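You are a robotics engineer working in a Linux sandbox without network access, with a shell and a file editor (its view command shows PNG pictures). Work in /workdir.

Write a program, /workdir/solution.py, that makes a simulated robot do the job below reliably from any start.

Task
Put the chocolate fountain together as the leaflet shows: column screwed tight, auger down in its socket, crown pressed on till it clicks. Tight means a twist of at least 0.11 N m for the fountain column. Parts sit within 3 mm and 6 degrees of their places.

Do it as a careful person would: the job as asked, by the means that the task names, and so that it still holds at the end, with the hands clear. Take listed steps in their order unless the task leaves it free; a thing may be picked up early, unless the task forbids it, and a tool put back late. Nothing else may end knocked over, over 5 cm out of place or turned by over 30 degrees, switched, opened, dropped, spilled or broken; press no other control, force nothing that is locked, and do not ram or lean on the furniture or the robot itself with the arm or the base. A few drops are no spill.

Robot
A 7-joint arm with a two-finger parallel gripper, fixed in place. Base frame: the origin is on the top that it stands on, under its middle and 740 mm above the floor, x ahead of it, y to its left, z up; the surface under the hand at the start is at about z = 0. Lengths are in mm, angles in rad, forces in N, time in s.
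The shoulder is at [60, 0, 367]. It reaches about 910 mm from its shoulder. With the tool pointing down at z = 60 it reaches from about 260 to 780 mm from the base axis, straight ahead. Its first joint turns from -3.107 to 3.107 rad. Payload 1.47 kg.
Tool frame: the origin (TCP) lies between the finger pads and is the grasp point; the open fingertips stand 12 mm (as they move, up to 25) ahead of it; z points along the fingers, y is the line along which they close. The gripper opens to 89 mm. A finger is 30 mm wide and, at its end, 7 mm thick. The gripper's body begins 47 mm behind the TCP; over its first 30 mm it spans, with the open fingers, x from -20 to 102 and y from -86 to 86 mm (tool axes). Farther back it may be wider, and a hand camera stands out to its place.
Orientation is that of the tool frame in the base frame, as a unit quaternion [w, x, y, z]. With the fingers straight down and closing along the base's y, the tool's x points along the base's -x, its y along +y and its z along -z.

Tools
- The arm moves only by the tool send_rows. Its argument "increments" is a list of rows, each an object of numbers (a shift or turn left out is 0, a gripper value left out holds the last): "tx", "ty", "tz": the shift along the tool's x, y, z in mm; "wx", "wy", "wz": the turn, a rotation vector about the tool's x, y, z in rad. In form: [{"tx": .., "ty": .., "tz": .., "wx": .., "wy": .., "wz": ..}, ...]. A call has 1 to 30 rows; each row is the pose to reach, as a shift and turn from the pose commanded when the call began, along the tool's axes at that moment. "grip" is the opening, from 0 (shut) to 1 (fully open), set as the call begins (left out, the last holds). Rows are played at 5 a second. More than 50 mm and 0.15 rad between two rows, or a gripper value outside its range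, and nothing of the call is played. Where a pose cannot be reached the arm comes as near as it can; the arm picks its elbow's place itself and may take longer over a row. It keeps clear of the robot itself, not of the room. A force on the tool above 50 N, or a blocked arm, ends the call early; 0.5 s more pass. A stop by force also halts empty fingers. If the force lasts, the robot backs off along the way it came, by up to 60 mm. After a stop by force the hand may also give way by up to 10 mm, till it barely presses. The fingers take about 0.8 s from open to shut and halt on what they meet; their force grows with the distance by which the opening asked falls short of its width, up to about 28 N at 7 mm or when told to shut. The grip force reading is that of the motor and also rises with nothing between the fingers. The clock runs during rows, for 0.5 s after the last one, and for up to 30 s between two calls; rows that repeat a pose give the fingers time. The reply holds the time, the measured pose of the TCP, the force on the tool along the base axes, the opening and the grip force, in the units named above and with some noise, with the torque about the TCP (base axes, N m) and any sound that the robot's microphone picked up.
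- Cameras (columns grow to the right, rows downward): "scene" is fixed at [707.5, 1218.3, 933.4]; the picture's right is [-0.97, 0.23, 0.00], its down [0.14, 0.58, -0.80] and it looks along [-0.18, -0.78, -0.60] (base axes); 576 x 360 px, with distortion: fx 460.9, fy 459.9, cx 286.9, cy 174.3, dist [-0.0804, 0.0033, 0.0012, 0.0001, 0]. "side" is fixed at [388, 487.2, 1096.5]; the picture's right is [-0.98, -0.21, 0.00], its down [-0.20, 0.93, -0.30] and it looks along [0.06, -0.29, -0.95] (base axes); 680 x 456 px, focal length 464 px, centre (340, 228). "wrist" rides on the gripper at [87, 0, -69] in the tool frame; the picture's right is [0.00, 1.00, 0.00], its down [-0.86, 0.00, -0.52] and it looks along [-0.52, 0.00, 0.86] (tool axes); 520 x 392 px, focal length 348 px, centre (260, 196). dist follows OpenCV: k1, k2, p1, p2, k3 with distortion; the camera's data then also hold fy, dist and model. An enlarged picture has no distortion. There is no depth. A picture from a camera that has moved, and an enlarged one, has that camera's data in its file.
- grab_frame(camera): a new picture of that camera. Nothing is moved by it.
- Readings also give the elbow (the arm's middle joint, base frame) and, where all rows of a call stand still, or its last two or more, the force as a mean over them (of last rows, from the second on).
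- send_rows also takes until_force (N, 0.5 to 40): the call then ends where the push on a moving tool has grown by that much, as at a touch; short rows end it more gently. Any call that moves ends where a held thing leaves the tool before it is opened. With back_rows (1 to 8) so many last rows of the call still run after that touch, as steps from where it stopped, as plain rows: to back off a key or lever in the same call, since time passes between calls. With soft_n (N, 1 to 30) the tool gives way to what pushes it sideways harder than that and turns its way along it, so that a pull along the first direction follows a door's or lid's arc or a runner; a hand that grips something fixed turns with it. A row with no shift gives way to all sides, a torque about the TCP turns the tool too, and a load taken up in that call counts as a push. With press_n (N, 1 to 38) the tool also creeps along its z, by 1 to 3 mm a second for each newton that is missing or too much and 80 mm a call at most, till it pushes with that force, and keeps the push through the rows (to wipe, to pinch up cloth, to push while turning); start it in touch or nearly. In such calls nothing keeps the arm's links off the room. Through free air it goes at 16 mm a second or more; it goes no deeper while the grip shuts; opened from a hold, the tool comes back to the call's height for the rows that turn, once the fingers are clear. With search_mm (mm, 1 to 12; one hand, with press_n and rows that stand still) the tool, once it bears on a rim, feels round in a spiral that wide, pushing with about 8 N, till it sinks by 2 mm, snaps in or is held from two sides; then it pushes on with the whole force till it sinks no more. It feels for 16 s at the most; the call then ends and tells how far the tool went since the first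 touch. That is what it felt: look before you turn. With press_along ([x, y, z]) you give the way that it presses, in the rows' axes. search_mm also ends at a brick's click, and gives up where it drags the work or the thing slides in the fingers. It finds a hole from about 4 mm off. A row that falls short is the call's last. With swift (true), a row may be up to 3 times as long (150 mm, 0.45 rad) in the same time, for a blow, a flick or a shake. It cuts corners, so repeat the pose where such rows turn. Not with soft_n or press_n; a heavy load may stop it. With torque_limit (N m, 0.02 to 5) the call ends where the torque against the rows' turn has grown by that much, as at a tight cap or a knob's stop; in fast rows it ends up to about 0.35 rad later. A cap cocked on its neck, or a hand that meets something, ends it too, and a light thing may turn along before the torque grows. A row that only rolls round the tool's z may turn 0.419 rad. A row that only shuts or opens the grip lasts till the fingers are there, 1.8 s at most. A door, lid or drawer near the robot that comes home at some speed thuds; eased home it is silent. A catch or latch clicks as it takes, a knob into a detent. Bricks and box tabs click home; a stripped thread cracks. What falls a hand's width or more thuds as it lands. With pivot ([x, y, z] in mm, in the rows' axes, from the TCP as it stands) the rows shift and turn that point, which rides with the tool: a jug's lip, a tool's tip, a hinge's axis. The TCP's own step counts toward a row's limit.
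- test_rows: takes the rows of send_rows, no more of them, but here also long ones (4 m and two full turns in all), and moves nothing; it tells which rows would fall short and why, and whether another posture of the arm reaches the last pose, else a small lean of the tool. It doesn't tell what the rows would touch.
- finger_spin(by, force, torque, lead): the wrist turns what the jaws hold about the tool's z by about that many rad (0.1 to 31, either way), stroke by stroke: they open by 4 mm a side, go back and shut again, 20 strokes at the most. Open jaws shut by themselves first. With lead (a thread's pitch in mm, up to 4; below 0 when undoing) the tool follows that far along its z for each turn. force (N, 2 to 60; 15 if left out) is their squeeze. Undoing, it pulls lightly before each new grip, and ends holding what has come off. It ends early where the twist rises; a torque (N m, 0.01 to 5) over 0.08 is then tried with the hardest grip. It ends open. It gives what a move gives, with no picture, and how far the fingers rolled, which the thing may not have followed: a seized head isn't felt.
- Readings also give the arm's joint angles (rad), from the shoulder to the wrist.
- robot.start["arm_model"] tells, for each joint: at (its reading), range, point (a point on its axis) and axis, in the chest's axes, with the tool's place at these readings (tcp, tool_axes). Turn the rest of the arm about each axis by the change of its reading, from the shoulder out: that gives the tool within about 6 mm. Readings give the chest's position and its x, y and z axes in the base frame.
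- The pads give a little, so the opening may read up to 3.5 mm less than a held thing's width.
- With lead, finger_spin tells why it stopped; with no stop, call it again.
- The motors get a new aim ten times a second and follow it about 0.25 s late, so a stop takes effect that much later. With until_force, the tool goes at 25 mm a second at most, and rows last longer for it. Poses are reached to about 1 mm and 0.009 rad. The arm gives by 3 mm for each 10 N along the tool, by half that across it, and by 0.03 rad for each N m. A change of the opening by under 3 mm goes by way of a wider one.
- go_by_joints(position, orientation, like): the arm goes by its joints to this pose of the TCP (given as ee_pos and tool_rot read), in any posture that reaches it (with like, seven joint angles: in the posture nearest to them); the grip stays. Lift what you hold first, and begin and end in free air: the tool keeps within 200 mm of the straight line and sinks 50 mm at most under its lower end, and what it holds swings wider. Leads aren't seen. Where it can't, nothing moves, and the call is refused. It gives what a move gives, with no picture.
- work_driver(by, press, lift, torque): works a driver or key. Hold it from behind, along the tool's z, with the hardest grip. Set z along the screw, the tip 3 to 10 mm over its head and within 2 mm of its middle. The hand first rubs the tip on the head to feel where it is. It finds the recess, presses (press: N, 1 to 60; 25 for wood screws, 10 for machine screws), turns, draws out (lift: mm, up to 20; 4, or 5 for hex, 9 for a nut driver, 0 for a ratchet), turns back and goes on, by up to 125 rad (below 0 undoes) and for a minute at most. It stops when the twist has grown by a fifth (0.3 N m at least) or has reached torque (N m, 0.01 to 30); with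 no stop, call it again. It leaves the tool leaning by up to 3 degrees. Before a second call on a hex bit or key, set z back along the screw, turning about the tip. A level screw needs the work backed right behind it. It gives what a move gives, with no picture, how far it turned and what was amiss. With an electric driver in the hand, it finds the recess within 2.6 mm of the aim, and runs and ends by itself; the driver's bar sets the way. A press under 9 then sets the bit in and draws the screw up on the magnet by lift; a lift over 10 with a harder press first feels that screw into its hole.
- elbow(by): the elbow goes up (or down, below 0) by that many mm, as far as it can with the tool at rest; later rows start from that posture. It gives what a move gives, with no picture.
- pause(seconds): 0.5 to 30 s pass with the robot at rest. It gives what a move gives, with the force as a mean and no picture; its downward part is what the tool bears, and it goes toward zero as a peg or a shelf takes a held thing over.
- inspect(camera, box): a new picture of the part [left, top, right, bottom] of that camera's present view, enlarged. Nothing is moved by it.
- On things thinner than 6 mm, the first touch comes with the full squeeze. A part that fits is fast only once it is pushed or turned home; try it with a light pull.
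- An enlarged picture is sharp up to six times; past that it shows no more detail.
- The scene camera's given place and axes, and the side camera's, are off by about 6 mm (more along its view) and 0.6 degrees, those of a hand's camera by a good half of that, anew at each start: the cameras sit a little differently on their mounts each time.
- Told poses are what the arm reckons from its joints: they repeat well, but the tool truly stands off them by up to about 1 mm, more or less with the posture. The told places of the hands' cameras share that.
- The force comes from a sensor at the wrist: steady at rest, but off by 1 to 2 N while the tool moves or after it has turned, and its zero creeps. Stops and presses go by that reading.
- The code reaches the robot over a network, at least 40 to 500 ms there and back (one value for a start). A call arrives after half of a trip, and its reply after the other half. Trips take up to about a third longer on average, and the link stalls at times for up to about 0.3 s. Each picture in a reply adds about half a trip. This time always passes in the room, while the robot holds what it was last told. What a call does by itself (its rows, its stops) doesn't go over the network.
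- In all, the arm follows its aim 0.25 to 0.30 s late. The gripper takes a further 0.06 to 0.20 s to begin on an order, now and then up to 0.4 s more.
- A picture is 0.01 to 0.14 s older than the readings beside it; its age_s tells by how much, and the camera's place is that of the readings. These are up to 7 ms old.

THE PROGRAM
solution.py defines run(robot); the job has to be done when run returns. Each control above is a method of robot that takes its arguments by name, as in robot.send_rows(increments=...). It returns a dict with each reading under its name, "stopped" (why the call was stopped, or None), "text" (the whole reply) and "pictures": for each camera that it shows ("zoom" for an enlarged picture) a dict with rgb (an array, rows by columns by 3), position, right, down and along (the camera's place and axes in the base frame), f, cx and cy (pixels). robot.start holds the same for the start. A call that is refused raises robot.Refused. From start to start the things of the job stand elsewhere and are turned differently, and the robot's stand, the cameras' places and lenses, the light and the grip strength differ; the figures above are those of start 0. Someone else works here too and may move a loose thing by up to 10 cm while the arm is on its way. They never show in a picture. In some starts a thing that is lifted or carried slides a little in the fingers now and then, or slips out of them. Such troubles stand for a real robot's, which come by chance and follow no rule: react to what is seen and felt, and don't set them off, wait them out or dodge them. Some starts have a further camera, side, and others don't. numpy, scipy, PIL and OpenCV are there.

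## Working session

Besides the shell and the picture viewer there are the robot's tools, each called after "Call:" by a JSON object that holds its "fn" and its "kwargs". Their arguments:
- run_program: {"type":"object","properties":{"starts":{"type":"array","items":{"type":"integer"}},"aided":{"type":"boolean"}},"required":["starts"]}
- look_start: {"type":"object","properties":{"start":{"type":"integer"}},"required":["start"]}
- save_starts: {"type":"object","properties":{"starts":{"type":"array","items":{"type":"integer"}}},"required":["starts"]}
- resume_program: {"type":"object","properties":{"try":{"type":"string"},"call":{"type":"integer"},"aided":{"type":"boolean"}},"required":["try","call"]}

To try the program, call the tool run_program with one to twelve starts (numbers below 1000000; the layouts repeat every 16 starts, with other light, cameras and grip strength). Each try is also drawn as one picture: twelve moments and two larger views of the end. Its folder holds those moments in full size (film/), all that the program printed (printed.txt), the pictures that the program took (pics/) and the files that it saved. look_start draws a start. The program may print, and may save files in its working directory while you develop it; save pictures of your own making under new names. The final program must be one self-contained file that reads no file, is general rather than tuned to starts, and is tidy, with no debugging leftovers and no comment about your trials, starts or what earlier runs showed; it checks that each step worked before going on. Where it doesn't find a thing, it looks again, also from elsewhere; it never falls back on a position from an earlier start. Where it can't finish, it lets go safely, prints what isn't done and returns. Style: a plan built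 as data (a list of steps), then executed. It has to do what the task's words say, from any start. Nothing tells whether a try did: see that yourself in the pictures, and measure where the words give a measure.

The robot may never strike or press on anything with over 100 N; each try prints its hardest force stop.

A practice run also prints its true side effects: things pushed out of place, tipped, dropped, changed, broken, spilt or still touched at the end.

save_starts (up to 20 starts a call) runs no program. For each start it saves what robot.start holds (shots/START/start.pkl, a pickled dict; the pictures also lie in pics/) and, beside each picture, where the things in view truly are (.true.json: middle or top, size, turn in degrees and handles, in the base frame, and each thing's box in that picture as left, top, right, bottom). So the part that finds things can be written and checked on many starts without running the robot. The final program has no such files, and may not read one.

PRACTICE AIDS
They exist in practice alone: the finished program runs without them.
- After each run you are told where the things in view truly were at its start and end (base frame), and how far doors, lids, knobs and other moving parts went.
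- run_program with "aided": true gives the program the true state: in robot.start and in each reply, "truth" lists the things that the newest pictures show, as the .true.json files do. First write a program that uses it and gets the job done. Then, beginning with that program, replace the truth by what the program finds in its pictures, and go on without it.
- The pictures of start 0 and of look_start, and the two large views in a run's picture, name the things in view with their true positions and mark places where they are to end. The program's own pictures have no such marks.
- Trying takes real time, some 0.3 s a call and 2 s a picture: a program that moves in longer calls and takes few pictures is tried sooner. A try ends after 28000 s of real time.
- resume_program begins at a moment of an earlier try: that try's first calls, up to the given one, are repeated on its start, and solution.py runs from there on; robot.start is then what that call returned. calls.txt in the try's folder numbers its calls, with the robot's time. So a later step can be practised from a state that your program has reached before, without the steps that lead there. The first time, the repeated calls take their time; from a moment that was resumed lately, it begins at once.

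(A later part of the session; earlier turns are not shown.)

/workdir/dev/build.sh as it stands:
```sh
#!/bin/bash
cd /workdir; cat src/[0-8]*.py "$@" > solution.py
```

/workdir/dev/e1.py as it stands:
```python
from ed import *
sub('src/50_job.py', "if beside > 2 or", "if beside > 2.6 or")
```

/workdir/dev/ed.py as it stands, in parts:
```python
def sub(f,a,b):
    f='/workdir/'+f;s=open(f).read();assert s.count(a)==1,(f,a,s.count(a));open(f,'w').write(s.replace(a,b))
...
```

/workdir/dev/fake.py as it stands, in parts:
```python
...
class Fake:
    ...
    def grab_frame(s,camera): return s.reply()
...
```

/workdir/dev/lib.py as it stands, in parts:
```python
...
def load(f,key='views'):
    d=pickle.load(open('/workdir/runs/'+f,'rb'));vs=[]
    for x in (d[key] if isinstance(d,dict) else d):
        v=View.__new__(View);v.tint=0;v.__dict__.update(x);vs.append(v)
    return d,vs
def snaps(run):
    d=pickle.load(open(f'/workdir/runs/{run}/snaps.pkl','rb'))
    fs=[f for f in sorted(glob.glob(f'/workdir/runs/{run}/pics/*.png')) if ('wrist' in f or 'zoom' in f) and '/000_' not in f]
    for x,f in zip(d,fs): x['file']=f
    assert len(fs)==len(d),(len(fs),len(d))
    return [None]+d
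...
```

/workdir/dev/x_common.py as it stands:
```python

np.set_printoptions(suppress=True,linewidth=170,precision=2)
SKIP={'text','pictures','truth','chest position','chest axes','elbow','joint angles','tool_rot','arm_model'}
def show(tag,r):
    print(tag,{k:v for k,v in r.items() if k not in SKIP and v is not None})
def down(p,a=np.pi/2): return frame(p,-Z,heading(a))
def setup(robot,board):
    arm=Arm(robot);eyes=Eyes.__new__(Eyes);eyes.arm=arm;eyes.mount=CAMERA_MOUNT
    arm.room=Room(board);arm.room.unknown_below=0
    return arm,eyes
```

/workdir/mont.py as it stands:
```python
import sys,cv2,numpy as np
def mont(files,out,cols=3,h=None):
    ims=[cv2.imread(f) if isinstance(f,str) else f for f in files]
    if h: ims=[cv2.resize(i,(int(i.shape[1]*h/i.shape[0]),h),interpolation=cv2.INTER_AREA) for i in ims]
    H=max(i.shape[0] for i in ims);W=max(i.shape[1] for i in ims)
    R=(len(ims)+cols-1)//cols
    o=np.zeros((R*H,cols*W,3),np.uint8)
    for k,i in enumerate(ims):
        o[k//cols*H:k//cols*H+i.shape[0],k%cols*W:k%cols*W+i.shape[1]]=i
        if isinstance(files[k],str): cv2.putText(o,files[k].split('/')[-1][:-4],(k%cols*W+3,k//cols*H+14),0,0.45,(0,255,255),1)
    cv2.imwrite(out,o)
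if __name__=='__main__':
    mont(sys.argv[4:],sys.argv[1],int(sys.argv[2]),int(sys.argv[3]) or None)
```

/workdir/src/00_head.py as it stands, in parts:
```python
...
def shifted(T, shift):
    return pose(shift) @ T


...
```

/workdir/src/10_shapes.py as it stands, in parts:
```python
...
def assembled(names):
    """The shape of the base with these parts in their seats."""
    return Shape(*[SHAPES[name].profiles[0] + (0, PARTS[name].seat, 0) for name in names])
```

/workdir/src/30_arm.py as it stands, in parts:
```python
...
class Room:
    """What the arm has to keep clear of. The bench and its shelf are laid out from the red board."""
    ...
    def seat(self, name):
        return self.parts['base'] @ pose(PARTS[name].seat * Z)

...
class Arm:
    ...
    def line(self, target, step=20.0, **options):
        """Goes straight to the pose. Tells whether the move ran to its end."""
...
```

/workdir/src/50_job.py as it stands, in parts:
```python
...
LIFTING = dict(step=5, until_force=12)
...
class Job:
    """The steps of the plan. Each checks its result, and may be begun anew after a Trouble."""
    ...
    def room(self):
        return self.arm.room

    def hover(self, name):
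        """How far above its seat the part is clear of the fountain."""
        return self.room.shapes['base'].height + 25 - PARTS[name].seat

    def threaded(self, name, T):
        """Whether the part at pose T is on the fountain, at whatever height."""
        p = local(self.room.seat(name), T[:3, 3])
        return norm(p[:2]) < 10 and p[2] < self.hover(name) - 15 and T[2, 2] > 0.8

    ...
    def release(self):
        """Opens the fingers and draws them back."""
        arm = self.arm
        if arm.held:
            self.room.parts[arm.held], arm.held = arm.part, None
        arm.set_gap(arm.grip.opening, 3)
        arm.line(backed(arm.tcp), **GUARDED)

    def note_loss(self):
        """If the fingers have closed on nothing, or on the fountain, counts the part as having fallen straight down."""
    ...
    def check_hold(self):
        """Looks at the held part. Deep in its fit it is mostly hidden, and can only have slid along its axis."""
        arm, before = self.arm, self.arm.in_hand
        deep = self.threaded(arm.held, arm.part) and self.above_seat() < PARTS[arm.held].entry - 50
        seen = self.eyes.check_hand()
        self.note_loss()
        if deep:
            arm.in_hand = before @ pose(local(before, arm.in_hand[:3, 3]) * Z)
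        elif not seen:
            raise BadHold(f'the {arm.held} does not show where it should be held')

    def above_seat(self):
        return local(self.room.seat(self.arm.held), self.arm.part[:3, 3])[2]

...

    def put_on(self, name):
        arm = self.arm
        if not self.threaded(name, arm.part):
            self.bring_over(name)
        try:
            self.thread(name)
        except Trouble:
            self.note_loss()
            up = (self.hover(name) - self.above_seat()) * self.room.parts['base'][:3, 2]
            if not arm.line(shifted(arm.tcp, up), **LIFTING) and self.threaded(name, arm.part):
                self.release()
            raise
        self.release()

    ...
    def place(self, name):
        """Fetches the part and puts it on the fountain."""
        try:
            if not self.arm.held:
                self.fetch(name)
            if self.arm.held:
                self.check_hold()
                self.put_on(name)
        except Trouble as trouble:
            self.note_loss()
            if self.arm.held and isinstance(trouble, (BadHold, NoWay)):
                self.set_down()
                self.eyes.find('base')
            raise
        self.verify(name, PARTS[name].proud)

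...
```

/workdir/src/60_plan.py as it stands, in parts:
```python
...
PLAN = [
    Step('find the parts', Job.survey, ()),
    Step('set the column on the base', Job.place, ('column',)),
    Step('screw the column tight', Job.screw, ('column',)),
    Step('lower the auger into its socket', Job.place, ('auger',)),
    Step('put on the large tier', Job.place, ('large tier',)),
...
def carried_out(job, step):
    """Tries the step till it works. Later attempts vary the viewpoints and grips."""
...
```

```bash
cd /workdir && grep -v "^  File\|^    " runs/038_start50008/log.txt | tail -32 | cut -c1-260; ls runs/038_start50008/film runs/038_start50008/pics | tail -30
```

```text
 114.2  hand#17 True 0.73 d [-0.  -0.4  0. ] [ 0. -0. -0.] y-0.5 gap 30.8
 122.6  fount#18 True 0.82 d [ 0.2  0.1 -0. ]
 123.9  hand#19 True 0.67 d [ 0.  -0.1  0. ] [0.1 0.  0. ] y-0.6 gap 30.8
 131.3  fount#20 True 0.74 d [-0.2  0.1  0.1]
 132.6  hand#21 True 0.64 d [0.  0.1 0. ] [-0.  0. -0.] y-0.6 gap 30.8
 140.1   call 84 send_rows stopped in row 7: TOUCH None [] [496.4, -203.4, 237.0] F [0.6, -0.1, -2.5] M [-0.04, -0.03, 0.01] gap 30.8 
 140.1  lower ('column', 0) True 6.3
 157.9  measure#25 column True [0.7, 0.78, 0.71, 0.76] 0.59 [ 0.3 -0.2  6.1] ax[-0.1  0. ] t0.1 yaw-0 base [ 497.5 -203.2   10.2] ax[-0.1 -0. ] t0.1 yaw-180
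 157.9 == screw the column tight call 97
 161.2  spot#26 column 0.77 [ 496.9 -203.1  164.7] ax[ 0.  -0.1] t0.1 yaw-180 d [-0.5  0.2 -0.1]
 230.8   call 109 finger_spin the twist at the wrist rose to the torque asked for None [] [496.5, -203.2, 233.1] F [0.2, 0.0, -0.1] M [0.03, 0.02, 0.01] gap 47.5 12.566
 250.0  measure#30 column True [0.7, 0.8, 0.71, 0.75] 0.74 [-0.  0.  0.] ax[0. 0.] t0.0 yaw-0 base [ 496.3 -203.1   10.2] ax[-0. -0.] t0.0 yaw-180
 250.0 == lower the auger into its socket call 122
 262.0  plate#32 [ 496.3 -203.1   10.2] ax[-0. -0.] t0.0 yaw-88
 265.8  spot#33 auger 0.64 [ 665.3 -330.2  110.5] ax[-0.7 -0.1] t0.7 yaw180 d [1.  0.1 0.5]
 272.5  flight#34 0.55 [ 666.5 -330.1   10.5] ax[-0.7 -0.1] t0.7 yaw-180
 277.0  spot#35 auger 0.61 [ 664.7 -330.8  110.1] ax[0.1 0.2] t0.2 yaw179 d [-0.6 -0.6 -0.3]
 286.3  spot#36 auger 0.50 [ 664.5 -330.8  110.1] ax[0.1 0.3] t0.3 yaw-180 d [-0.1  0.  -0. ]
 293.7  picked auger None lean -0 gap 12.1
 294.8  hand#37 True 0.52 d [-0.   0.3  0. ] [-0. -0.  0.] y-0.2 gap 12.1
 302.9   call 157 go_by_joints None thud [] [495.6, -204.2, 464.9] F [-0.3, 0.0, 0.2] M [-0.03, -0.03, -0.01] gap 0.0 
 304.1   call 158 pause None thud [] [495.8, -203.8, 464.5] F [-0.1, 0.1, 0.1] M [-0.04, 0.0, -0.01] gap 0.0 
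 304.1  fount#38 True 0.79 d [-0.1 -0.2 -0. ]
 305.4  hand#39 False 0.14 d [0. 0. 0.] [ 0. -0. -0.] y-0.2 gap 0.0
 308.3 Traceback (most recent call last):
<run_path>.Trouble: the auger slipped out of the fingers

During handling of the above exception, another exception occurred:

Traceback (most recent call last):
KeyError: None

117_zoom.json
117_zoom.png
120_zoom.json
120_zoom.png
137_zoom.json
137_zoom.png
140_zoom.json
140_zoom.png
143_zoom.json
143_zoom.png
145_zoom.json
145_zoom.png
149_zoom.json
149_zoom.png
154_zoom.json
154_zoom.png
157_zoom.json
157_zoom.png
160_zoom.json
160_zoom.png
164_zoom.json
164_zoom.png
171_zoom.json
171_zoom.png
179_zoom.json
179_zoom.png
185_zoom.json
185_zoom.png
187_zoom.json
187_zoom.png
```

View /workdir/runs/038_start50008/film.png

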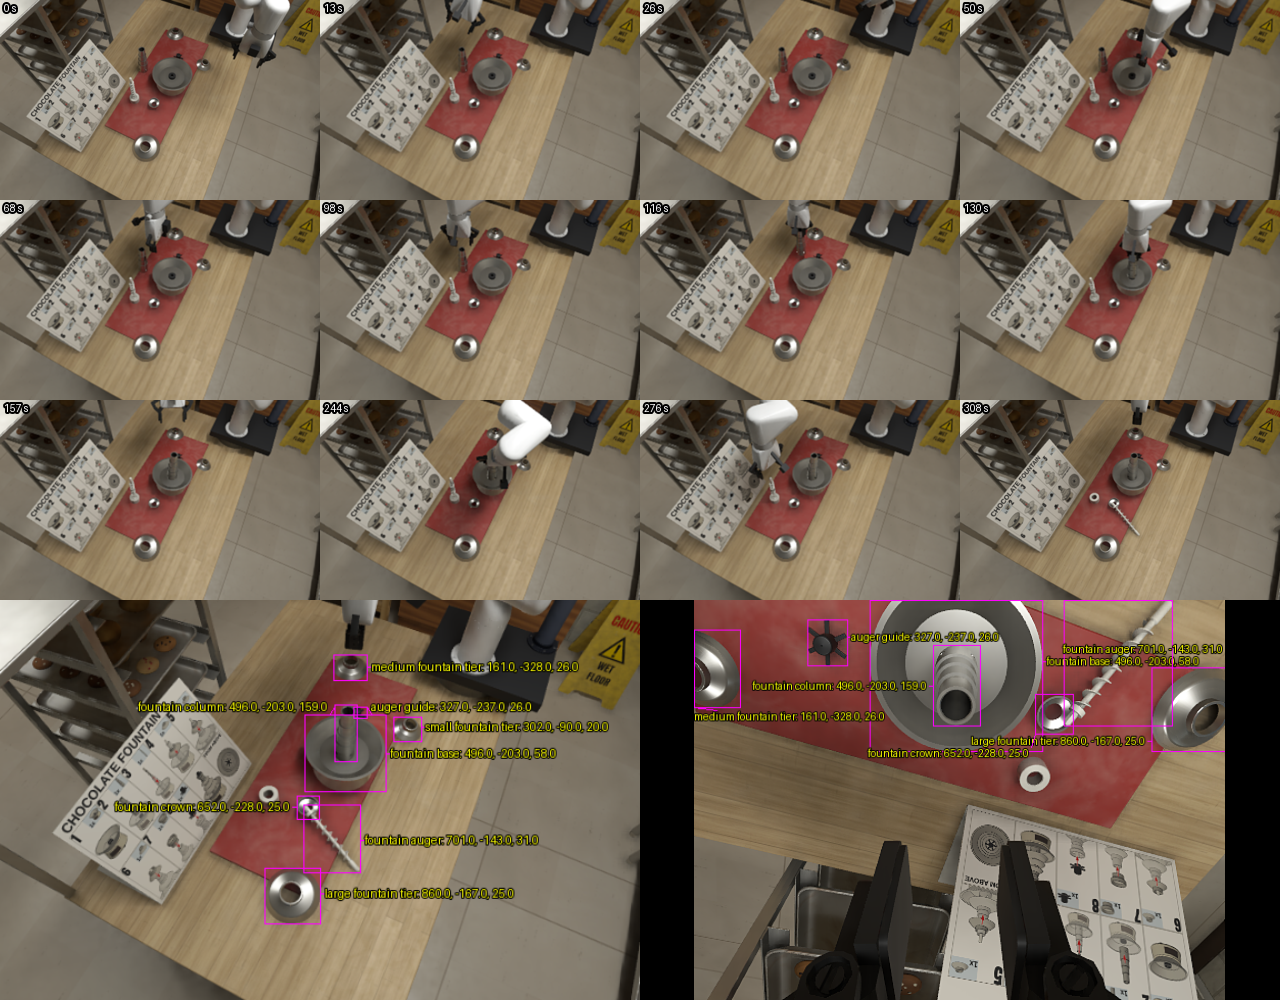

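```bash
cd /workdir && cat dev/fake.py dev/x_exp.py dev/ed.py dev/sn.py; ls dev
```

```text
from lib import *
class Fake:
    class Refused(Exception):pass
    def __init__(s,n):
        s.start=pickle.load(open(f'/workdir/shots/{n}/start.pkl','rb'));s.k=Kinematics(s.start);s.q=np.array(s.start['joint angles']);s.gap=89.;s.width=0;s.calls=0
        s.start.update(s.reply())
    def reply(s):
        T=s.k.tcp(s.q)[0];x,y,z,w=Rotation.from_matrix(T[:3,:3]).as_quat();s.calls+=1
        return {'ee_pos':T[:3,3].tolist(),'tool_rot':[w,x,y,z],'joint angles':s.q.tolist(),'finger_gap':s.gap,'stopped':None,'wrist_force':[0,0,0],'mean force':[0,0,0],'truth':[],'text':''}
    def go_by_joints(s,position,orientation,like): s.q=np.array(like);return s.reply()
    def pause(s,seconds): return s.reply()
    def grab_frame(s,camera): return s.reply()
    def send_rows(s,increments,grip=None,**k):
        if grip is not None:s.gap=max(grip*89,s.width if grip==0 else 0)
        T0=s.k.tcp(s.q)[0]
        for r in increments:
            T=T0@pose([r.get(a,0) for a in('tx','ty','tz')],[r.get(a,0) for a in('wx','wy','wz')])
            q,ok=s.k.solve(T[None],s.q[None]);s.q=q[0]
        return s.reply()
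def why(arm,paths,hand,skip=()):
    paths=np.array(paths);q=None
    for k in range(paths.shape[1]):
        q,ok=arm.model.solve(paths[:,k],q);g=arm.model.clearance(q,arm.room,hand,skip)
        print(k,' '.join('%3d'%x if o else '  -' for x,o in zip(g,ok)))
    return q
def job_at(run,n):
    x=snaps(run)[n];s=int(run.split('start')[1]);f=Fake(s%16);f.q=x['q'];f.gap=x['gap'];job=Job(f);a=job.arm
    a.reading=f.reply();a.room=room_of(x);a.held=x['held'];a.in_hand=x['in_hand'];job.eyes.mount=x['mount'];a.grip=x.get('grip') and Grip(*x['grip'])
    return job


# ---- experiments: overturn a part before it is placed
def overturn(job,name,tilt):
    arm,room=job.arm,job.room
    spots,costs=job.free_spots(80,room.board[:3,3]);T=leaning(name,inv(arm.in_hand),tilt)
    for h in range(5,200,10):
        tools=[pose(s+(room.ground(s)+h)*Z,a*Z)@T@inv(arm.in_hand) for s,a in product(spots,around(12))]
        routes=arm.routes([[shifted(G,60*Z),G,backed(G)] for G in tools],grip_balls(arm.grip),3,np.repeat(costs,12))
        with suppress(NoWay):
            arm.line(tools[arm.travel(routes)]);job.release();_log('FLIP from',h);return
    print('no flip',name)
def run(robot):
    job=Job(robot)
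    for step in PLAN:
        name=step.arguments and step.arguments[0]
        if step.action is Job.place:
            k=int(job.room.parts['base'][1,3]>0)
            flips={0:{'large tier':120,'small tier':120,'crown':140,'guide':125},1:{'medium tier':120,'guide':140}}[k]
            if name in flips:
                P=PARTS[name];_log('FLIP',name)
                try:
                    PARTS[name]=P._replace(grips=[g for g in P.grips if g.width>10 and 50<degrees_between(g.tool[:3,2],-Z)<80 or name=='small tier' and 38<degrees_between(g.tool[:3,2],-Z)<42])
                    job.fetch(name);overturn(job,name,flips[name])
                except Trouble as e: print('flip',name,e)
                PARTS[name]=P;_log('FLIPPED',name,'call',_S['calls'])
        if not carried_out(job,step):
            print('FAILED',step.words);carried_out(job,PLAN[-1])
ATTEMPTS=7
def sub(f,a,b):
    f='/workdir/'+f;s=open(f).read();assert s.count(a)==1,(f,a,s.count(a));open(f,'w').write(s.replace(a,b))
def between(f,a,b,new):
    f='/workdir/'+f;s=open(f).read();assert s.count(a)==1,(f,a,s.count(a));i=s.index(a);j=s.index(b,i+1) if b else len(s);open(f,'w').write(s[:i]+new+s[j:])
from lib import *
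S=snaps(sys.argv[1]);ims=[]
for a in sys.argv[2:]:
    n=int(a.rstrip('r'));x=S[n];y=S[min(n+1,len(S)-1)];v=view_of(x);r=room_of(x)
    items=r.others()+([(SHAPES[x['held']],x['tcp']@(y if y['held'] else x)['in_hand'])] if x['held'] else [])
    ims.append(draw(v,[] if 'r' in a else items,a))
sheet(ims,min(3,len(ims)))
build.sh
e.py
e1.py
ed.py
fake.py
lib.py
meas.py
meas2.py
mini.py
rbuild.sh
rect.py
rings.py
sn.py
sp.py
t1.py
t10.py
t11.py
t12.py
t13.py
t14.py
t15.py
t16.py
t17.py
t18.py
t19.py
t2.py
t20.py
t21.py
t22.py
t23.py
t24.py
t25.py
t26.py
t27.py
t28.py
t3.py
t4.py
t5.py
t6.py
t7.py
t8.py
t9.py
t9b.py
x_a.py
x_b.py
x_c.py
x_common.py
x_exp.py
x_log.py
x_survey.py
```

```bash
cd /workdir && for d in runs/02[5-9]_* runs/03[0-28]_* runs/037_*; do n=$(grep -c . $d/printed.txt); if [ $n -gt 1 ]; then echo "== $d"; head -4 $d/printed.txt | cut -c1-170; fi; done 2>/dev/null | tail -90
```

```text
== runs/031_start167
Trying to put on the small tier: the small tier slipped out of the fingers.
Trying to put on the small tier: the small tier slipped out of the fingers.
The fountain is put together.
== runs/032_start162
Trying to set the column on the base: the column is no longer where it was seen.
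Trying to set the column on the base: the column is no longer where it was seen.
The fountain is put together.
== runs/032_start166
Trying to set the column on the base: the column has to be put down and gripped anew.
The fountain is put together.
== runs/032_start168
Trying to lower the auger into its socket: the auger slipped out of the fingers.
Trying to put on the medium tier: the medium tier slipped out of the fingers.
Trying to put on the medium tier: the medium tier slipped out of the fingers.
Trying to put on the medium tier: the medium tier slipped out of the fingers.
== runs/032_start170
Trying to put on the medium tier: the medium tier slipped out of the fingers.
Trying to put on the small tier: the small tier slipped out of the fingers.
The fountain is put together.
== runs/032_start172
Trying to set the crown on the column: the crown slipped out of the fingers.
Trying to put on the auger guide: the guide stays 18 mm above its seat.
Trying to put on the auger guide: the guide stays 4 mm above its seat.
Trying to put on the auger guide: the guide stays 3 mm above its seat.
== runs/032_start173
Trying to put on the auger guide: the guide slipped out of the fingers.
The fountain is put together.
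== runs/032_start174
Trying to set the column on the base: the column slipped out of the fingers.
Trying to put on the small tier: the small tier slipped out of the fingers.
The fountain is put together.
== runs/038_start40004
Trying to set the crown on the column: the fingers met something on their way to the crown.
The fountain is put together.
== runs/038_start40010
Trying to put on the small tier: the fingers met something on their way to the small tier.
The fountain is put together.
== runs/038_start50006
Trying to set the column on the base: the column has to be put down and gripped anew.
Trying to put on the small tier: the small tier is no longer where it was seen.
Trying to set the crown on the column: the crown slipped out of the fingers.
Trying to set the crown on the column: the crown slipped out of the fingers.
== runs/038_start50008
Traceback (most recent call last):
  File "solution.py", line 1638, in put_on
    self.thread(name)
    ~~~~~~~~~~~^^^^^^
== runs/038_start50012
Trying to set the crown on the column: the crown slipped out of the fingers.
Trying to set the crown on the column: the crown has to be put down and gripped anew.
Trying to set the crown on the column: the crown slipped out of the fingers.
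The fountain is put together.
== runs/037_start1004
Trying to put on the medium tier: the medium tier slipped out of the fingers.
Trying to put on the auger guide: the guide is -0.3 mm above and 2.4 mm beside its seat, 1 degrees askew.
The fountain is put together.
== runs/037_start1010
Trying to put on the auger guide: the guide is -0.2 mm above and 0.8 mm beside its seat, 5 degrees askew.
The fountain is put together.
== runs/037_start1014
Trying to set the column on the base: the column has to be put down and gripped anew.
The fountain is put together.
== runs/037_start1021
Trying to set the crown on the column: the crown slipped out of the fingers.
Trying to set the crown on the column: the crown slipped out of the fingers.
The fountain is put together.
== runs/037_start2018
Trying to put on the auger guide: the guide is no longer where it was seen.
Trying to put on the auger guide: there is no free way for the arm.
Trying to put on the auger guide: there is no free way for the arm.
Trying to put on the auger guide: there is no free way for the arm.
== runs/037_start2023
Trying to put on the medium tier: the medium tier slipped out of the fingers.
Trying to set the crown on the column: the crown slipped out of the fingers.
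Trying to set the crown on the column: the crown has to be put down and gripped anew.
Trying to put on the auger guide: the guide is no longer where it was seen.
== runs/037_start3011
Trying to put on the small tier: the small tier slipped out of the fingers.
Trying to set the crown on the column: the crown slipped out of the fingers.
The fountain is put together.
== runs/037_start3013
Trying to put on the small tier: the small tier slipped out of the fingers.
Trying to put on the small tier: the small tier slipped out of the fingers.
Trying to put on the small tier: the small tier slipped out of the fingers.
Trying to set the crown on the column: the crown slipped out of the fingers.
== runs/037_start3019
Trying to put on the medium tier: the medium tier slipped out of the fingers.
Trying to put on the small tier: the small tier slipped out of the fingers.
The fountain is put together.
```

```bash
cd /workdir && cat dev/rbuild.sh; cat dev/lib.py; head -50 dev/x_c.py
```

```text
#!/bin/bash
cd /workdir; dev/build.sh dev/x_common.py "$@"; python3 - <<'F'
import pickle
st=pickle.load(open('/workdir/shots/14/start.pkl','rb'))
s=open('/workdir/solution.py').read().replace("def run(robot):\n","def run(robot):\n    robot.start.setdefault('arm_model',%r)\n"%st['arm_model'])
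open('/workdir/solution.py','w').write(s)
F
import sys,glob,pickle,json,time,os
os.environ['OPENBLAS_NUM_THREADS']='1'
sys.path[:0]=['/workdir','/workdir/dev']
for _f in sorted(glob.glob('/workdir/src/[0-8]*.py')): exec(compile(open(_f).read(),_f,'exec'))
from mont import mont
np.set_printoptions(suppress=True,linewidth=170,precision=2)
NAMES={'fountain base':'base','fountain column':'column','fountain auger':'auger','large fountain tier':'large tier','medium fountain tier':'medium tier','small fountain tier':'small tier','fountain crown':'crown','auger guide':'guide','red work board':'board','chocolate fountain leaflet':'leaflet'}
def truth(s):
    th={}
    for f in glob.glob(f'/workdir/shots/{s%16}/pics/*.true.json'):
        for t in json.load(open(f))['things']: th[NAMES[t['name']]]=t
    return th
def true_board(s):
    T=truth(s)
    if 'board' in T: t=T['board'];return pose(np.r_[t['centre'][:2],0],np.radians(t['yaw'])*Z)
    t=T['auger'];return pose(np.r_[t['centre'][:2],0],np.radians(t['yaw'])*Z)@pose([165,-75,0])
def draw(view,items,txt='',step=None):
    im=(255*(view.rgb[...,::-1]/255.)**0.75).astype(np.uint8).copy()
    im[view.free==0,0]=np.minimum(im[view.free==0,0].astype(int)+50,255)
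    for sh,T in items:
        px=view.outline(sh,T,step or 5*view.pixel_size(sh.middle(T)))[1]
        for p in px: cv2.circle(im,tuple(int(x) for x in np.clip(np.round(p*16),-1e5,1e5)),14,(0,255,0),-1,cv2.LINE_AA,4)
    cv2.putText(im,txt,(3,18),0,0.6,(0,255,255),2)
    return im
def load(f,key='views'):
    d=pickle.load(open('/workdir/runs/'+f,'rb'));vs=[]
    for x in (d[key] if isinstance(d,dict) else d):
        v=View.__new__(View);v.tint=0;v.__dict__.update(x);vs.append(v)
    return d,vs
def snaps(run):
    d=pickle.load(open(f'/workdir/runs/{run}/snaps.pkl','rb'))
    fs=[f for f in sorted(glob.glob(f'/workdir/runs/{run}/pics/*.png')) if ('wrist' in f or 'zoom' in f) and '/000_' not in f]
    for x,f in zip(d,fs): x['file']=f
    assert len(fs)==len(d),(len(fs),len(d))
    return [None]+d
def view_of(x):
    v=View(cv2.imread(x['file'])[...,::-1].copy(),x['camera'],x['f'],x['centre'])
    v.free=np.unpackbits(x['free'])[:v.free.size].reshape(v.free.shape);return v
def room_of(x):
    r=Room(x['board']);r.leaflet=x['leaflet'];r.parts=dict(x['parts']);r.built=list(x['built']);r.shapes['base']=assembled(r.built);r.unknown_below=0;return r
def sheet(ims,cols,out='a'):
    ims=[cv2.copyMakeBorder(i[:392,:576],0,392-min(392,i.shape[0]),0,576-min(576,i.shape[1]),0) for i in ims]
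    ims+=[ims[0]*0]*(-len(ims)%cols)
    cv2.imwrite(f'/workdir/v/{out}.png',np.vstack([np.hstack(ims[i:i+cols]) for i in range(0,len(ims),cols)]))
def tr(robot,*ns):
    r=robot.grab_frame(camera='wrist')
    print([(t['name'],t['centre'],t['yaw'],t['tilt']) for t in r['truth'] if any(n in t['name'] for n in ns)])
def run(robot):
    arm,eyes=setup(robot,pose((500,-255,0),np.pi*Z))
    arm.room.parts.update({'base':pose((500,-230,10)),'auger':pose((665,-330,10))});arm.room.build('column')
    arm.room.leaflet=pose((790,-415,0),np.pi*Z);arm.line(shifted(arm.tcp,70*Z))
    Gs=[arm.room.parts['auger']@grasp(PARTS['auger'].grips[0],1,s) for s in around(24)]
    arm.set_gap(30);G=Gs[arm.travel(arm.routes([[backed(G),G] for G in Gs],open_hand(12),2,skip=('auger',)))]
    arm.settle(backed(G));arm.settle(G);arm.set_gap(0,4);arm.held='auger';arm.in_hand=inv(arm.tcp)@arm.room.parts.pop('auger')
    arm.line(shifted(G,260*Z));S=shifted(G,(-165,100,60));arm.line(shifted(S,200*Z));arm.settle(shifted(S,200*Z))
    arm.line(shifted(S,100*Z),step=5,until_force=6)
    for h in (80,60,50,40,30,22):
        arm.line(shifted(S,h*Z),step=3,until_force=8);print(h,arm.tcp[:3,3]-S[:3,3],arm.rest(),arm.reading['moment'])
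    tr(robot,'n auger')
    for a,dx,dy in [(0,0,0),(15,0,0),(30,0,0),(45,0,0),(60,0,0),(0,1,0),(0,-1,0),(0,0,1),(0,0,-1)]:
        T=shifted(S,(dx,dy,0))@pose(turn=np.radians(a)*Z);arm.line(shifted(arm.tcp,(S[2,3]+22-arm.tcp[2,3])*Z),step=5);arm.line(shifted(T,22*Z))
        arm.line(shifted(T,-4*Z),step=1.5,until_force=5);print(a,dx,dy,arm.tcp[:3,3]-S[:3,3],arm.rest(),arm.reading['moment'])
```

```bash
cd /workdir/dev && python3 - <<'F'
from ed import *
sub('src/50_job.py','''            self.note_loss()
            up = (self.hover(name) - self.above_seat()) * self.room.parts['base'][:3, 2]
            if not arm.line(shifted(arm.tcp, up), **LIFTING) and self.threaded(name, arm.part):
                self.release()
            raise
''','''            self.note_loss()
            if arm.held:
                self.lift_off(name)
            raise
''')
sub('src/50_job.py','''    def put_on(self, name):
''','''    def lift_off(self, name):
        """Draws the held part back up the fountain's axis, or leaves it there if it sticks."""
        arm = self.arm
        up = (self.hover(name) - self.above_seat()) * self.room.parts['base'][:3, 2]
        if not arm.line(shifted(arm.tcp, up), **LIFTING) and self.threaded(name, arm.part):
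            self.release()

    def put_on(self, name):
''')
sub('src/60_plan.py','''        except Trouble as trouble:
''','''        except (Trouble, ValueError, cv2.error) as trouble:
''')
F
cat > /workdir/dev/mkres.py <<'F'
import sys
from lib import *
run,n,first=sys.argv[1],int(sys.argv[2]),int(sys.argv[3])
x=snaps(run)[n];s=int(run.split('start')[1])
st=pickle.load(open(f'/workdir/shots/{s}/start.pkl','rb'))
L=lambda T:'np.array(%r)'%(T.tolist(),)
open('/workdir/dev/x_res.py','w').write(f'''

def run(robot):
    robot.start['arm_model']={st['arm_model']!r}
    robot.start['pictures']=robot.grab_frame(camera='wrist')['pictures']
    job=Job(robot);r=job.arm.room=Room({L(x['board'])});r.leaflet={L(x['leaflet'])}
    r.parts={{{', '.join(f'{k!r}:{L(v)}' for k,v in x['parts'].items())}}}
    r.built={x['built']!r};r.shapes['base']=assembled(r.built);r.unknown_below=0;job.eyes.mount={L(x['mount'])}
    held={x['held']!r}
    if held: r.parts[held]=r.seat(held)
    for step in PLAN[{first}:]:
        if not carried_out(job,step):
            print('FAILED',step.words);carried_out(job,PLAN[-1]);return
    print('done')
''')
F
ls /workdir/shots
```

```text
0
1
10
11
12
13
14
15
2
24
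3
4
40
5
6
7
8
9
```

Call:
{"fn": "save_starts", "kwargs": {"starts": [50008]}}

```text
shots/50008: start.pkl, pics/000_scene.true.json, pics/000_wrist.true.json, pics/000_side.true.json
```

```bash
cd /workdir/dev && python3 mkres.py 038_start50008 39 3 && cd .. && dev/build.sh dev/x_log.py dev/x_res.py && python3 -c "import solution" && echo ok
```

```text
ok
```

Call:
{"fn": "resume_program", "kwargs": {"try": "038_start50008", "call": 162}}

```text
start 50008: the program ran to its end; ended at 1921 s after 893 calls; force stops 0; side effects: none; picture: runs/040_start50008/film.png
truly, at the start (base frame, mm): fountain base middle [497.0, -203.0, 58.0], turned -86.0 degrees; fountain auger middle [665.0, -330.0, 110.0], turned 180.0 degrees; large fountain tier middle [860.0, -167.0, 25.0], turned -23.0 degrees; medium fountain tier middle [161.0, -328.0, 26.0], turned 151.0 degrees; small fountain tier middle [302.0, -90.0, 20.0], turned -99.0 degrees; auger guide middle [327.0, -237.0, 26.0], turned 39.0 degrees; fountain column middle [478.0, -378.0, 93.0], turned -120.0 degrees; fountain crown middle [651.0, -228.0, 25.0], turned 126.0 degrees
truly, at the end (base frame, mm): fountain base middle [496.0, -203.0, 58.0], turned -87.0 degrees; fountain auger middle [496.0, -203.0, 170.0], turned -42.0 degrees; large fountain tier middle [497.0, -203.0, 136.0], turned -140.0 degrees; medium fountain tier middle [497.0, -203.0, 170.0], turned -145.0 degrees; small fountain tier middle [497.0, -203.0, 203.0], turned -130.0 degrees; auger guide middle [496.0, -203.0, 268.0], turned 150.0 degrees; fountain column middle [496.0, -203.0, 159.0], turned -121.0 degrees; fountain crown middle [496.0, -203.0, 244.0], turned -24.0 degrees
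Trying to lower the auger into its socket: the auger is nowhere to be seen.
Trying to lower the auger into its socket: the auger is nowhere to be seen.
Trying to lower the auger into its socket: the auger is nowhere to be seen.
Trying to lower the auger into its socket: the auger has to be put down and gripped anew.
Trying to lower the auger into its socket: the fingers met something on their way to the auger.
Trying to lower the auger into its socket: the auger does not show where it should be held.
Trying to set the crown on the column: the crown slipped out of the fingers.
Trying to put on the auger guide: the guide slipped out of the fingers.
done
```

```bash
cd /workdir && awk '/== put on the large/{exit} {print}' runs/040_start50008/log.txt | cut -c1-220
```

```text
 308.3 == lower the auger into its socket call 0
 321.9  measure#4 auger False [0.75, 0.75, 0.2, 0.23] 0.2 [-0.3 -0.3  0.1] ax[ 0.1 -0. ] t0.1 yaw0 base [ 496.4 -204.    10.1] ax[0.  0.1] t0.1 yaw-88
 325.5  plate#5 [ 496.4 -204.    10.1] ax[0.  0.1] t0.1 yaw-90
 333.1  spot#6 auger 0.18 [ 515.  -225.   170.3] ax[-3.3  6.5] t7.3 yaw92 d [ 18.8 -21.6   0.1]
 336.9  search auger (0, 3) 1 [(0.1, array([ 524., -434.,  110.])), (0.1, array([ 607., -155.,  110.]))] 3s
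 336.9  search auger (90,) 1 [(0.31, array([ 707., -144.,   22.])), (0.26, array([ 707., -148.,   21.]))] 5s
 348.0  spot#8 auger 0.41 [ 699.8 -140.6   36.4] ax[22.5 49.6] t108.2 yaw174 d [-7.3  3.3 14.3]
 350.9  spot#9 auger 0.33 [ 699.6 -145.2   34.2] ax[-21.9 -50.3] t73.1 yaw151 d [-7.3  2.3 13. ]
 375.1  search auger (0, 3) 6 [(0.21, array([ 310., -639.,  100.])), (0.12, array([ 715., -135.,  108.]))] 6s
 389.0  spot#16 auger 0.17 [ 302.2 -625.2   99.8] ax[0.2 4.5] t4.5 yaw-68 d [-7.3 13.5 -0. ]
 389.0  search auger (90,) 6 [(0.2, array([ 705., -147.,   23.])), (0.11, array([ 685., -182.,   22.]))] 21s
 414.2  spot#17 auger 0.36 [ 700.1 -143.7   33.6] ax[-22.  -50.3] t73.6 yaw137 d [-4.5  3.  10.7]
 436.6  search auger (0, 3) 6 [(0.13, array([  96., -539.,   99.])), (0.11, array([ -18., -434.,  100.]))] 7s
 436.6  search auger (90,) 6 [(0.2, array([ 703., -154.,   15.])), (0.1, array([ 702., -166.,   22.]))] 24s
 470.4  spot#24 auger 0.32 [ 700.7 -133.3   39. ] ax[22.8 48.8] t109.8 yaw98 d [-2.3 21.1 23.9]
 483.0  measure#28 auger False [0.68, 0.81, 0.3, 0.14] 0.18 [-0.2 -0.3  0.2] ax[0.1 0.1] t0.1 yaw2 base [ 496.8 -203.8   10.1] ax[-0.1  0.1] t0.1 yaw-90
 488.3  plate#29 [ 496.8 -203.8   10.1] ax[-0.1  0.1] t0.1 yaw-88
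 493.9  spot#30 auger 0.14 [ 500.4 -197.7  170.2] ax[-1.5  2. ] t2.5 yaw135 d [ 4.2  5.7 -0. ]
 497.3  search auger (0, 3) 1 [(0.19, array([ 669., -210.,  111.])), (0.12, array([ 678., -183.,  110.]))] 2s
 503.7  spot#32 auger 0.16 [ 662.7 -235.6  110.6] ax[-7.1 -5.2] t8.8 yaw-180 d [ -6.7 -25.9  -0.2]
 503.7  search auger (90,) 1 [(0.22, array([ 700., -147.,   22.])), (0.2, array([ 698., -150.,   21.]))] 4s
 511.5  spot#33 auger 0.38 [ 700.  -143.2   33.4] ax[21.9 50.4] t106.4 yaw-163 d [ 0.3  4.3 11.8]
 514.3  spot#34 auger 0.26 [ 696.4 -149.6   37.6] ax[-23.7 -48.6] t70.5 yaw-124 d [-2.   0.4 16.3]
 537.4  search auger (0, 3) 6 [(0.16, array([ 691., -346.,  111.])), (0.15, array([ 360., -648.,   97.]))] 7s
 537.4  search auger (90,) 6 [(0.18, array([ 682., -180.,   31.])), (0.17, array([ 703., -145.,   18.]))] 24s
 572.7  spot#41 auger 0.20 [ 677.4 -199.4   32.3] ax[25.1 49.1] t105.7 yaw142 d [ -5.  -19.5   0.8]
 594.8  search auger (0, 3) 6 [(0.17, array([  26., -597.,   99.])), (0.17, array([  26., -597.,   99.]))] 7s
 594.8  search auger (90,) 6 [(0.13, array([ 699., -195.,   12.])), (0.13, array([ 598., -510.,   11.]))] 24s
 636.5  measure#51 auger False [0.75, 0.75, 0.18, 0.22] 0.16 [ 0.5 -0.2  0.1] ax[-0.  -0.1] t0.1 yaw-0 base [ 496.2 -202.9   10.1] ax[ 0.1 -0. ] t0.1 yaw-88
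 640.3  plate#52 [ 496.2 -202.9   10.1] ax[ 0.1 -0. ] t0.1 yaw-87
 645.7  spot#53 auger 0.14 [ 505.  -172.4  170.2] ax[-1.2  4.4] t4.6 yaw-88 d [ 8.8 31.1 -0. ]
 649.2  search auger (0, 3) 1 [(0.2, array([ 668., -214.,  110.])), (0.13, array([ 678., -182.,  110.]))] 2s
 655.7  spot#55 auger 0.18 [ 665.1 -209.1  110.1] ax[-7.4 -0.6] t7.4 yaw24 d [-2.9  4.7  0.2]
 655.7  search auger (90,) 1 [(0.21, array([ 700., -147.,   22.])), (0.19, array([ 684., -187.,   22.]))] 5s
 665.6  spot#56 auger 0.34 [ 699.  -145.9   33.5] ax[-21.8 -50.5] t73.7 yaw153 d [-1.3  1.4 11.9]
 668.5  spot#57 auger 0.11 [ 689.1 -178.1   21.6] ax[-22.4 -52.7] t90.1 yaw-23 d [4.9 9.4 0. ]
 694.3  search auger (0, 3) 6 [(0.16, array([ 312., -598.,  100.])), (0.07, array([ 142., -145.,  111.]))] 6s
 694.3  search auger (90,) 6 [(0.14, array([ 681., -184.,   23.])), (0.12, array([ 598., -515.,   10.]))] 20s
 744.5  search auger (0, 3) 6 [(0.16, array([  14., -599.,   95.])), (0.15, array([ 105., -607.,   88.]))] 7s
 744.5  search auger (90,) 6 [(0.22, array([ 692., -161.,   28.])), (0.18, array([ 697., -158.,   12.]))] 23s
 779.8  spot#70 auger 0.30 [ 690.7 -173.2   30.8] ax[-21.7 -51.1] t75.7 yaw-158 d [ -1.4 -12.2   2.5]
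 783.4  spot#71 auger 0.30 [ 705.8 -135.4   35.4] ax[20.8 50.5] t107.6 yaw27 d [ 8.9 22.2 23.2]
 793.5  measure#75 auger False [0.69, 0.82, 0.23, 0.18] 0.12 [0.4 0.  0.1] ax[ 0. -0.] t0.1 yaw-1 base [ 496.1 -203.    10.1] ax[ 0. -0.] t0.0 yaw-87
 797.4  plate#76 [ 496.1 -203.    10.1] ax[ 0. -0.] t0.0 yaw-88
 803.5  spot#77 auger 0.13 [ 489.7 -173.3  170.2] ax[-1.2  4. ] t4.2 yaw139 d [-6.5 30.2 -0. ]
 807.2  search auger (0, 3) 1 [(0.12, array([ 575., -254.,  110.])), (0.11, array([ 576., -187.,  111.]))] 2s
 807.2  search auger (90,) 1 [(0.35, array([ 707., -145.,   22.])), (0.17, array([ 693., -215.,   22.]))] 4s
 816.6  spot#79 auger 0.33 [ 699.5 -145.9   33.1] ax[-21.7 -50.6] t73.9 yaw153 d [-7.7 -1.3 11.2]
 843.2  search auger (0, 3) 6 [(0.21, array([ 688., -346.,  109.])), (0.16, array([  28., -597.,  100.]))] 6s
 852.3  spot#86 auger 0.20 [ 686.7 -331.5  109.2] ax[11.8  3. ] t12.2 yaw148 d [-1.2 14.4  0. ]
 852.3  search auger (90,) 6 [(0.13, array([ 694., -188.,   18.])), (0.13, array([ 883., -419.,   13.]))] 19s
 894.5  search auger (0, 3) 6 [(0.15, array([ -61., -620.,  100.])), (0.12, array([ 334., -633.,  100.]))] 7s
 894.5  search auger (90,) 6 [(0.21, array([ 713., -129.,   16.])), (0.2, array([ 710., -126.,   22.]))] 23s
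 927.4  spot#93 auger 0.39 [ 702.4 -143.1   36.2] ax[20.7 50.4] t108.1 yaw-171 d [-10.5 -14.3  20.6]
 931.7  spot#94 auger 0.48 [ 701.  -143.2   32.4] ax[21.7 50.7] t105.8 yaw-177 d [ -9.4 -17.3  10.5]
 950.9  flight#98 0.54 [ 663.1 -231.6   59.6] ax[21.7 50.7] t105.8 yaw168
 955.8  spot#99 auger 0.48 [ 700.7 -144.3   31.9] ax[21.7 51.2] t103.9 yaw-137 d [-0.3 -1.1 -0.5]
 963.6  spot#100 auger 0.58 [ 701.4 -142.9   30.5] ax[21.8 51. ] t104.7 yaw168 d [ 0.7  1.4 -1.5]
 970.7  picked auger None lean -90 gap 22.0
 971.8  hand#101 True 0.57 d [-0.8  0.   0.4] [-0.4 -0.   0.2] y-0.5 gap 22.0
 991.1   call 314 send_rows stopped in row 12: TOUCH None [] [645.1, 4.6, 28.6] F [0.0, -0.3, 0.6] M [0.02, 0.0, 0.01] gap 22.0 
 996.0  set_down auger [599.7   4.3  11.9] ax[57.3  0.4] t89.7 yaw90
1002.9  spot#102 base 0.80 [ 496.3 -203.5   58. ] ax[-0.  -0.1] t0.1 yaw-88 d [ 0.3 -0.5 -0.2]
1010.2  plate#103 [ 496.4 -203.4   10. ] ax[-0.  -0.1] t0.1 yaw-89
1015.8  spot#104 auger 0.32 [598.7   3.6  12.2] ax[-57.3   0.3] t91.2 yaw91 d [-1.  -0.6  0.4]
1019.7  search auger (0, 3) 1 [(0.15, array([639.,  -3., 100.])), (0.14, array([647.,  -4., 100.]))] 2s
1019.7  search auger (90,) 1 [(0.24, array([618.,   5.,  11.])), (0.22, array([628.,   5.,  12.]))] 5s
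1031.2  spot#106 auger 0.28 [600.4   6.9  11. ] ax[57.3 -1.5] t89.9 yaw88 d [-17.5   2.1   0.4]
1034.4  spot#107 auger 0.21 [608.9   8.8  24.3] ax[56.2 -3.5] t100.9 yaw-98 d [-19.4   3.8  12. ]
1062.3  search auger (0, 3) 6 [(0.19, array([ 290., -619.,  100.])), (0.17, array([ 290., -619.,  100.]))] 7s
1077.3  spot#114 auger 0.18 [ 298.  -639.3  100.2] ax[0.4 3.4] t3.4 yaw-98 d [  8.  -20.1   0.1]
1077.3  search auger (90,) 6 [(0.32, array([602.,   5.,   9.])), (0.32, array([603.,   5.,   9.]))] 22s
1105.0  spot#115 auger 0.50 [600.3   5.   12. ] ax[57.3  0.9] t89.2 yaw90 d [-2.2  0.3  2.9]
1113.7  flight#117 0.49 [500.3   3.4  10.7] ax[57.3  0.9] t89.2 yaw90
1118.8  spot#118 auger 0.54 [600.7   3.8  11.9] ax[57.3  0.8] t90.9 yaw91 d [ 0.4 -1.2 -0.1]
1125.7   call 376 send_rows stopped in row 15: TOUCH None [] [694.0, 0.8, 31.2] F [0.2, 0.1, 0.2] M [-0.01, 0.01, 0.03] gap 30.1 
1127.9 !! pick the fingers met something on their way to the auger
1134.8  plate#119 [ 496.4 -203.4   10. ] ax[-0.  -0.1] t0.1 yaw-88
1139.4  spot#120 auger 0.48 [600.1   3.6  11.6] ax[57.3  0.9] t90.6 yaw91 d [-0.6 -0.2 -0.3]
1157.5  flight#124 0.52 [500.1   2.1  12.7] ax[57.3  0.9] t90.6 yaw91
1161.7  spot#125 auger 0.56 [601.3   4.   11.6] ax[57.3  0.6] t89.5 yaw90 d [1.2 0.4 0. ]
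1169.3  spot#126 auger 0.52 [600.1   4.2  11. ] ax[57.3  0.5] t89.8 yaw90 d [-1.2  0.2 -0.7]
1176.5  picked auger None lean -80 gap 12.4
1177.6  hand#127 True 0.48 d [ 0.  -1.5  0. ] [0.  0.  0.4] y-0.6 gap 12.4
1188.7  fount#128 True 0.0 d [0. 0. 0.]
1189.9  hand#129 False 0.19 d [0. 0. 0.] [-0. -0.  0.] y-0.6 gap 12.1
1202.6 !! call go_by_joints was refused: it found no way there; nothing moved
1213.8   call 426 send_rows stopped in row 12: TOUCH None [] [625.1, 71.4, 29.4] F [-0.2, 0.3, 0.6] M [-0.01, -0.01, -0.01] gap 12.1 
1219.0  set_down auger [559.8   4.3  11.9] ax[40. 41.] t90.4 yaw136
1224.2  spot#130 base 0.79 [ 495.7 -203.3   58.3] ax[ 0.  -0.1] t0.1 yaw-88 d [-0.6  0.2  0.4]
1231.9  plate#131 [ 495.7 -203.2   10.3] ax[ 0.  -0.1] t0.1 yaw-87
1238.4  spot#132 auger 0.38 [557.7   3.   12.2] ax[-40.5 -40.5] t91.1 yaw136 d [-2.1 -1.3  0.3]
1242.2  search auger (0, 3) 1 [(0.2, array([574.,  18., 101.])), (0.13, array([561.,  35., 100.]))] 3s
1249.0  spot#134 auger 0.10 [568.6 -11.7 100.6] ax[-8.   0.5] t8.1 yaw136 d [ -5.2 -29.6  -0.2]
1249.0  search auger (90,) 1 [(0.31, array([558.,   3.,   9.])), (0.2, array([576.,  21.,  13.]))] 6s
1260.9  spot#135 auger 0.50 [559.    4.7  11.3] ax[40.3 40.7] t89.7 yaw135 d [0.7 1.6 2.3]
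1275.2  flight#138 0.58 [488.6 -66.3  10.8] ax[40.3 40.7] t89.7 yaw135
1283.6  spot#139 auger 0.58 [558.7   3.9  11.6] ax[40.1 40.9] t90.6 yaw136 d [-0.3 -0.8  0.3]
1291.0  spot#140 auger 0.57 [559.1   4.2  11.4] ax[40.1 40.9] t90.3 yaw136 d [ 0.4  0.2 -0.2]
1298.5  picked auger None lean 80 gap 12.1
1299.7  hand#141 True 0.52 d [ 0.1 -0.3  1.1] [-0.3 -0.2 -0.2] y-0.2 gap 12.1
1312.6  fount#142 True 0.0 d [0. 0. 0.]
1313.8  hand#143 True 0.57 d [  4.4   0.9 -33.3] [-0.   9.9  0.3] y0.7 gap 12.1
1321.1  fount#144 True 0.0 d [0. 0. 0.]
1322.4  hand#145 True 0.56 d [ 0.  -0.1  0. ] [-0.1 -0.  -0. ] y0.6 gap 12.1
1329.7   call 495 send_rows stopped in row 6: TOUCH None [] [490.0, -183.2, 411.7] F [0.1, 0.0, -0.3] M [0.01, 0.0, -0.01] gap 12.1 
1329.7  lower ('auger', 0) False 149.7
1331.8  fount#146 True 0.0 d [0. 0. 0.]
1333.1  hand#147 True 0.49 d [-0.   0.1 -0. ] [0.1 0.  0. ] y0.7 gap 12.1
1339.9   call 505 send_rows stopped in row 7: TOUCH None [] [489.2, -183.3, 410.7] F [-0.1, 0.1, -0.2] M [-0.01, 0.0, 0.01] gap 12.1 
1348.3   call 506 send_rows None None [] [488.7, -183.3, 334.0] F [-0.1, 0.2, -0.4] M [0.0, 0.03, -0.01] gap 12.1 
1348.3  lower ('auger', 3) False 71.9
1351.2  fount#148 True 0.0 d [0. 0. 0.]
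1352.5  hand#149 True 0.36 d [-0.7  1.6 -0.1] [0.2 0.  0.6] y2.3 gap 12.1
1368.0   call 516 send_rows stopped in row 18: TOUCH None [] [500.1, -183.0, 277.2] F [-0.1, -0.1, 0.5] M [-0.05, 0.01, 0.0] gap 12.1 
1385.2   call 517 send_rows None None [] [499.7, -182.9, 276.8] F [0.5, 0.2, 5.0] M [-0.09, -0.1, 0.03] gap 12.1 
1385.2  lower ('auger', 3) False 15.6
1387.4  fount#150 True 0.45 d [0.2 0.1 0. ]
1388.7  hand#151 True 0.5 d [ 7.1 -1.9 -9. ] [ 0.   1.5 -0.5] y-1.2 gap 12.1
1395.2   call 526 send_rows stopped in row 9: TOUCH None [] [494.8, -183.4, 274.4] F [0.1, -0.2, -2.4] M [0.01, -0.05, 0.03] gap 12.1 
1398.3   call 527 send_rows stopped in row 3: it sank and bears again, or is held from two sides None [] [495.0, -182.5, 263.3] F [0.1, 0.1, 1.0] M [0.0, -0.03, 0.0] gap 12.1 
1398.3  lower ('auger', 3) True -4.8
1417.1  measure#155 auger True [0.72, 0.79, 0.49, 0.53] 0.48 [-0.5  0.3 -0. ] ax[ 0.1 -0.1] t0.2 yaw-77 base [ 496.2 -203.6   10.2] ax[-0.  0.] t0.0 yaw-87
```

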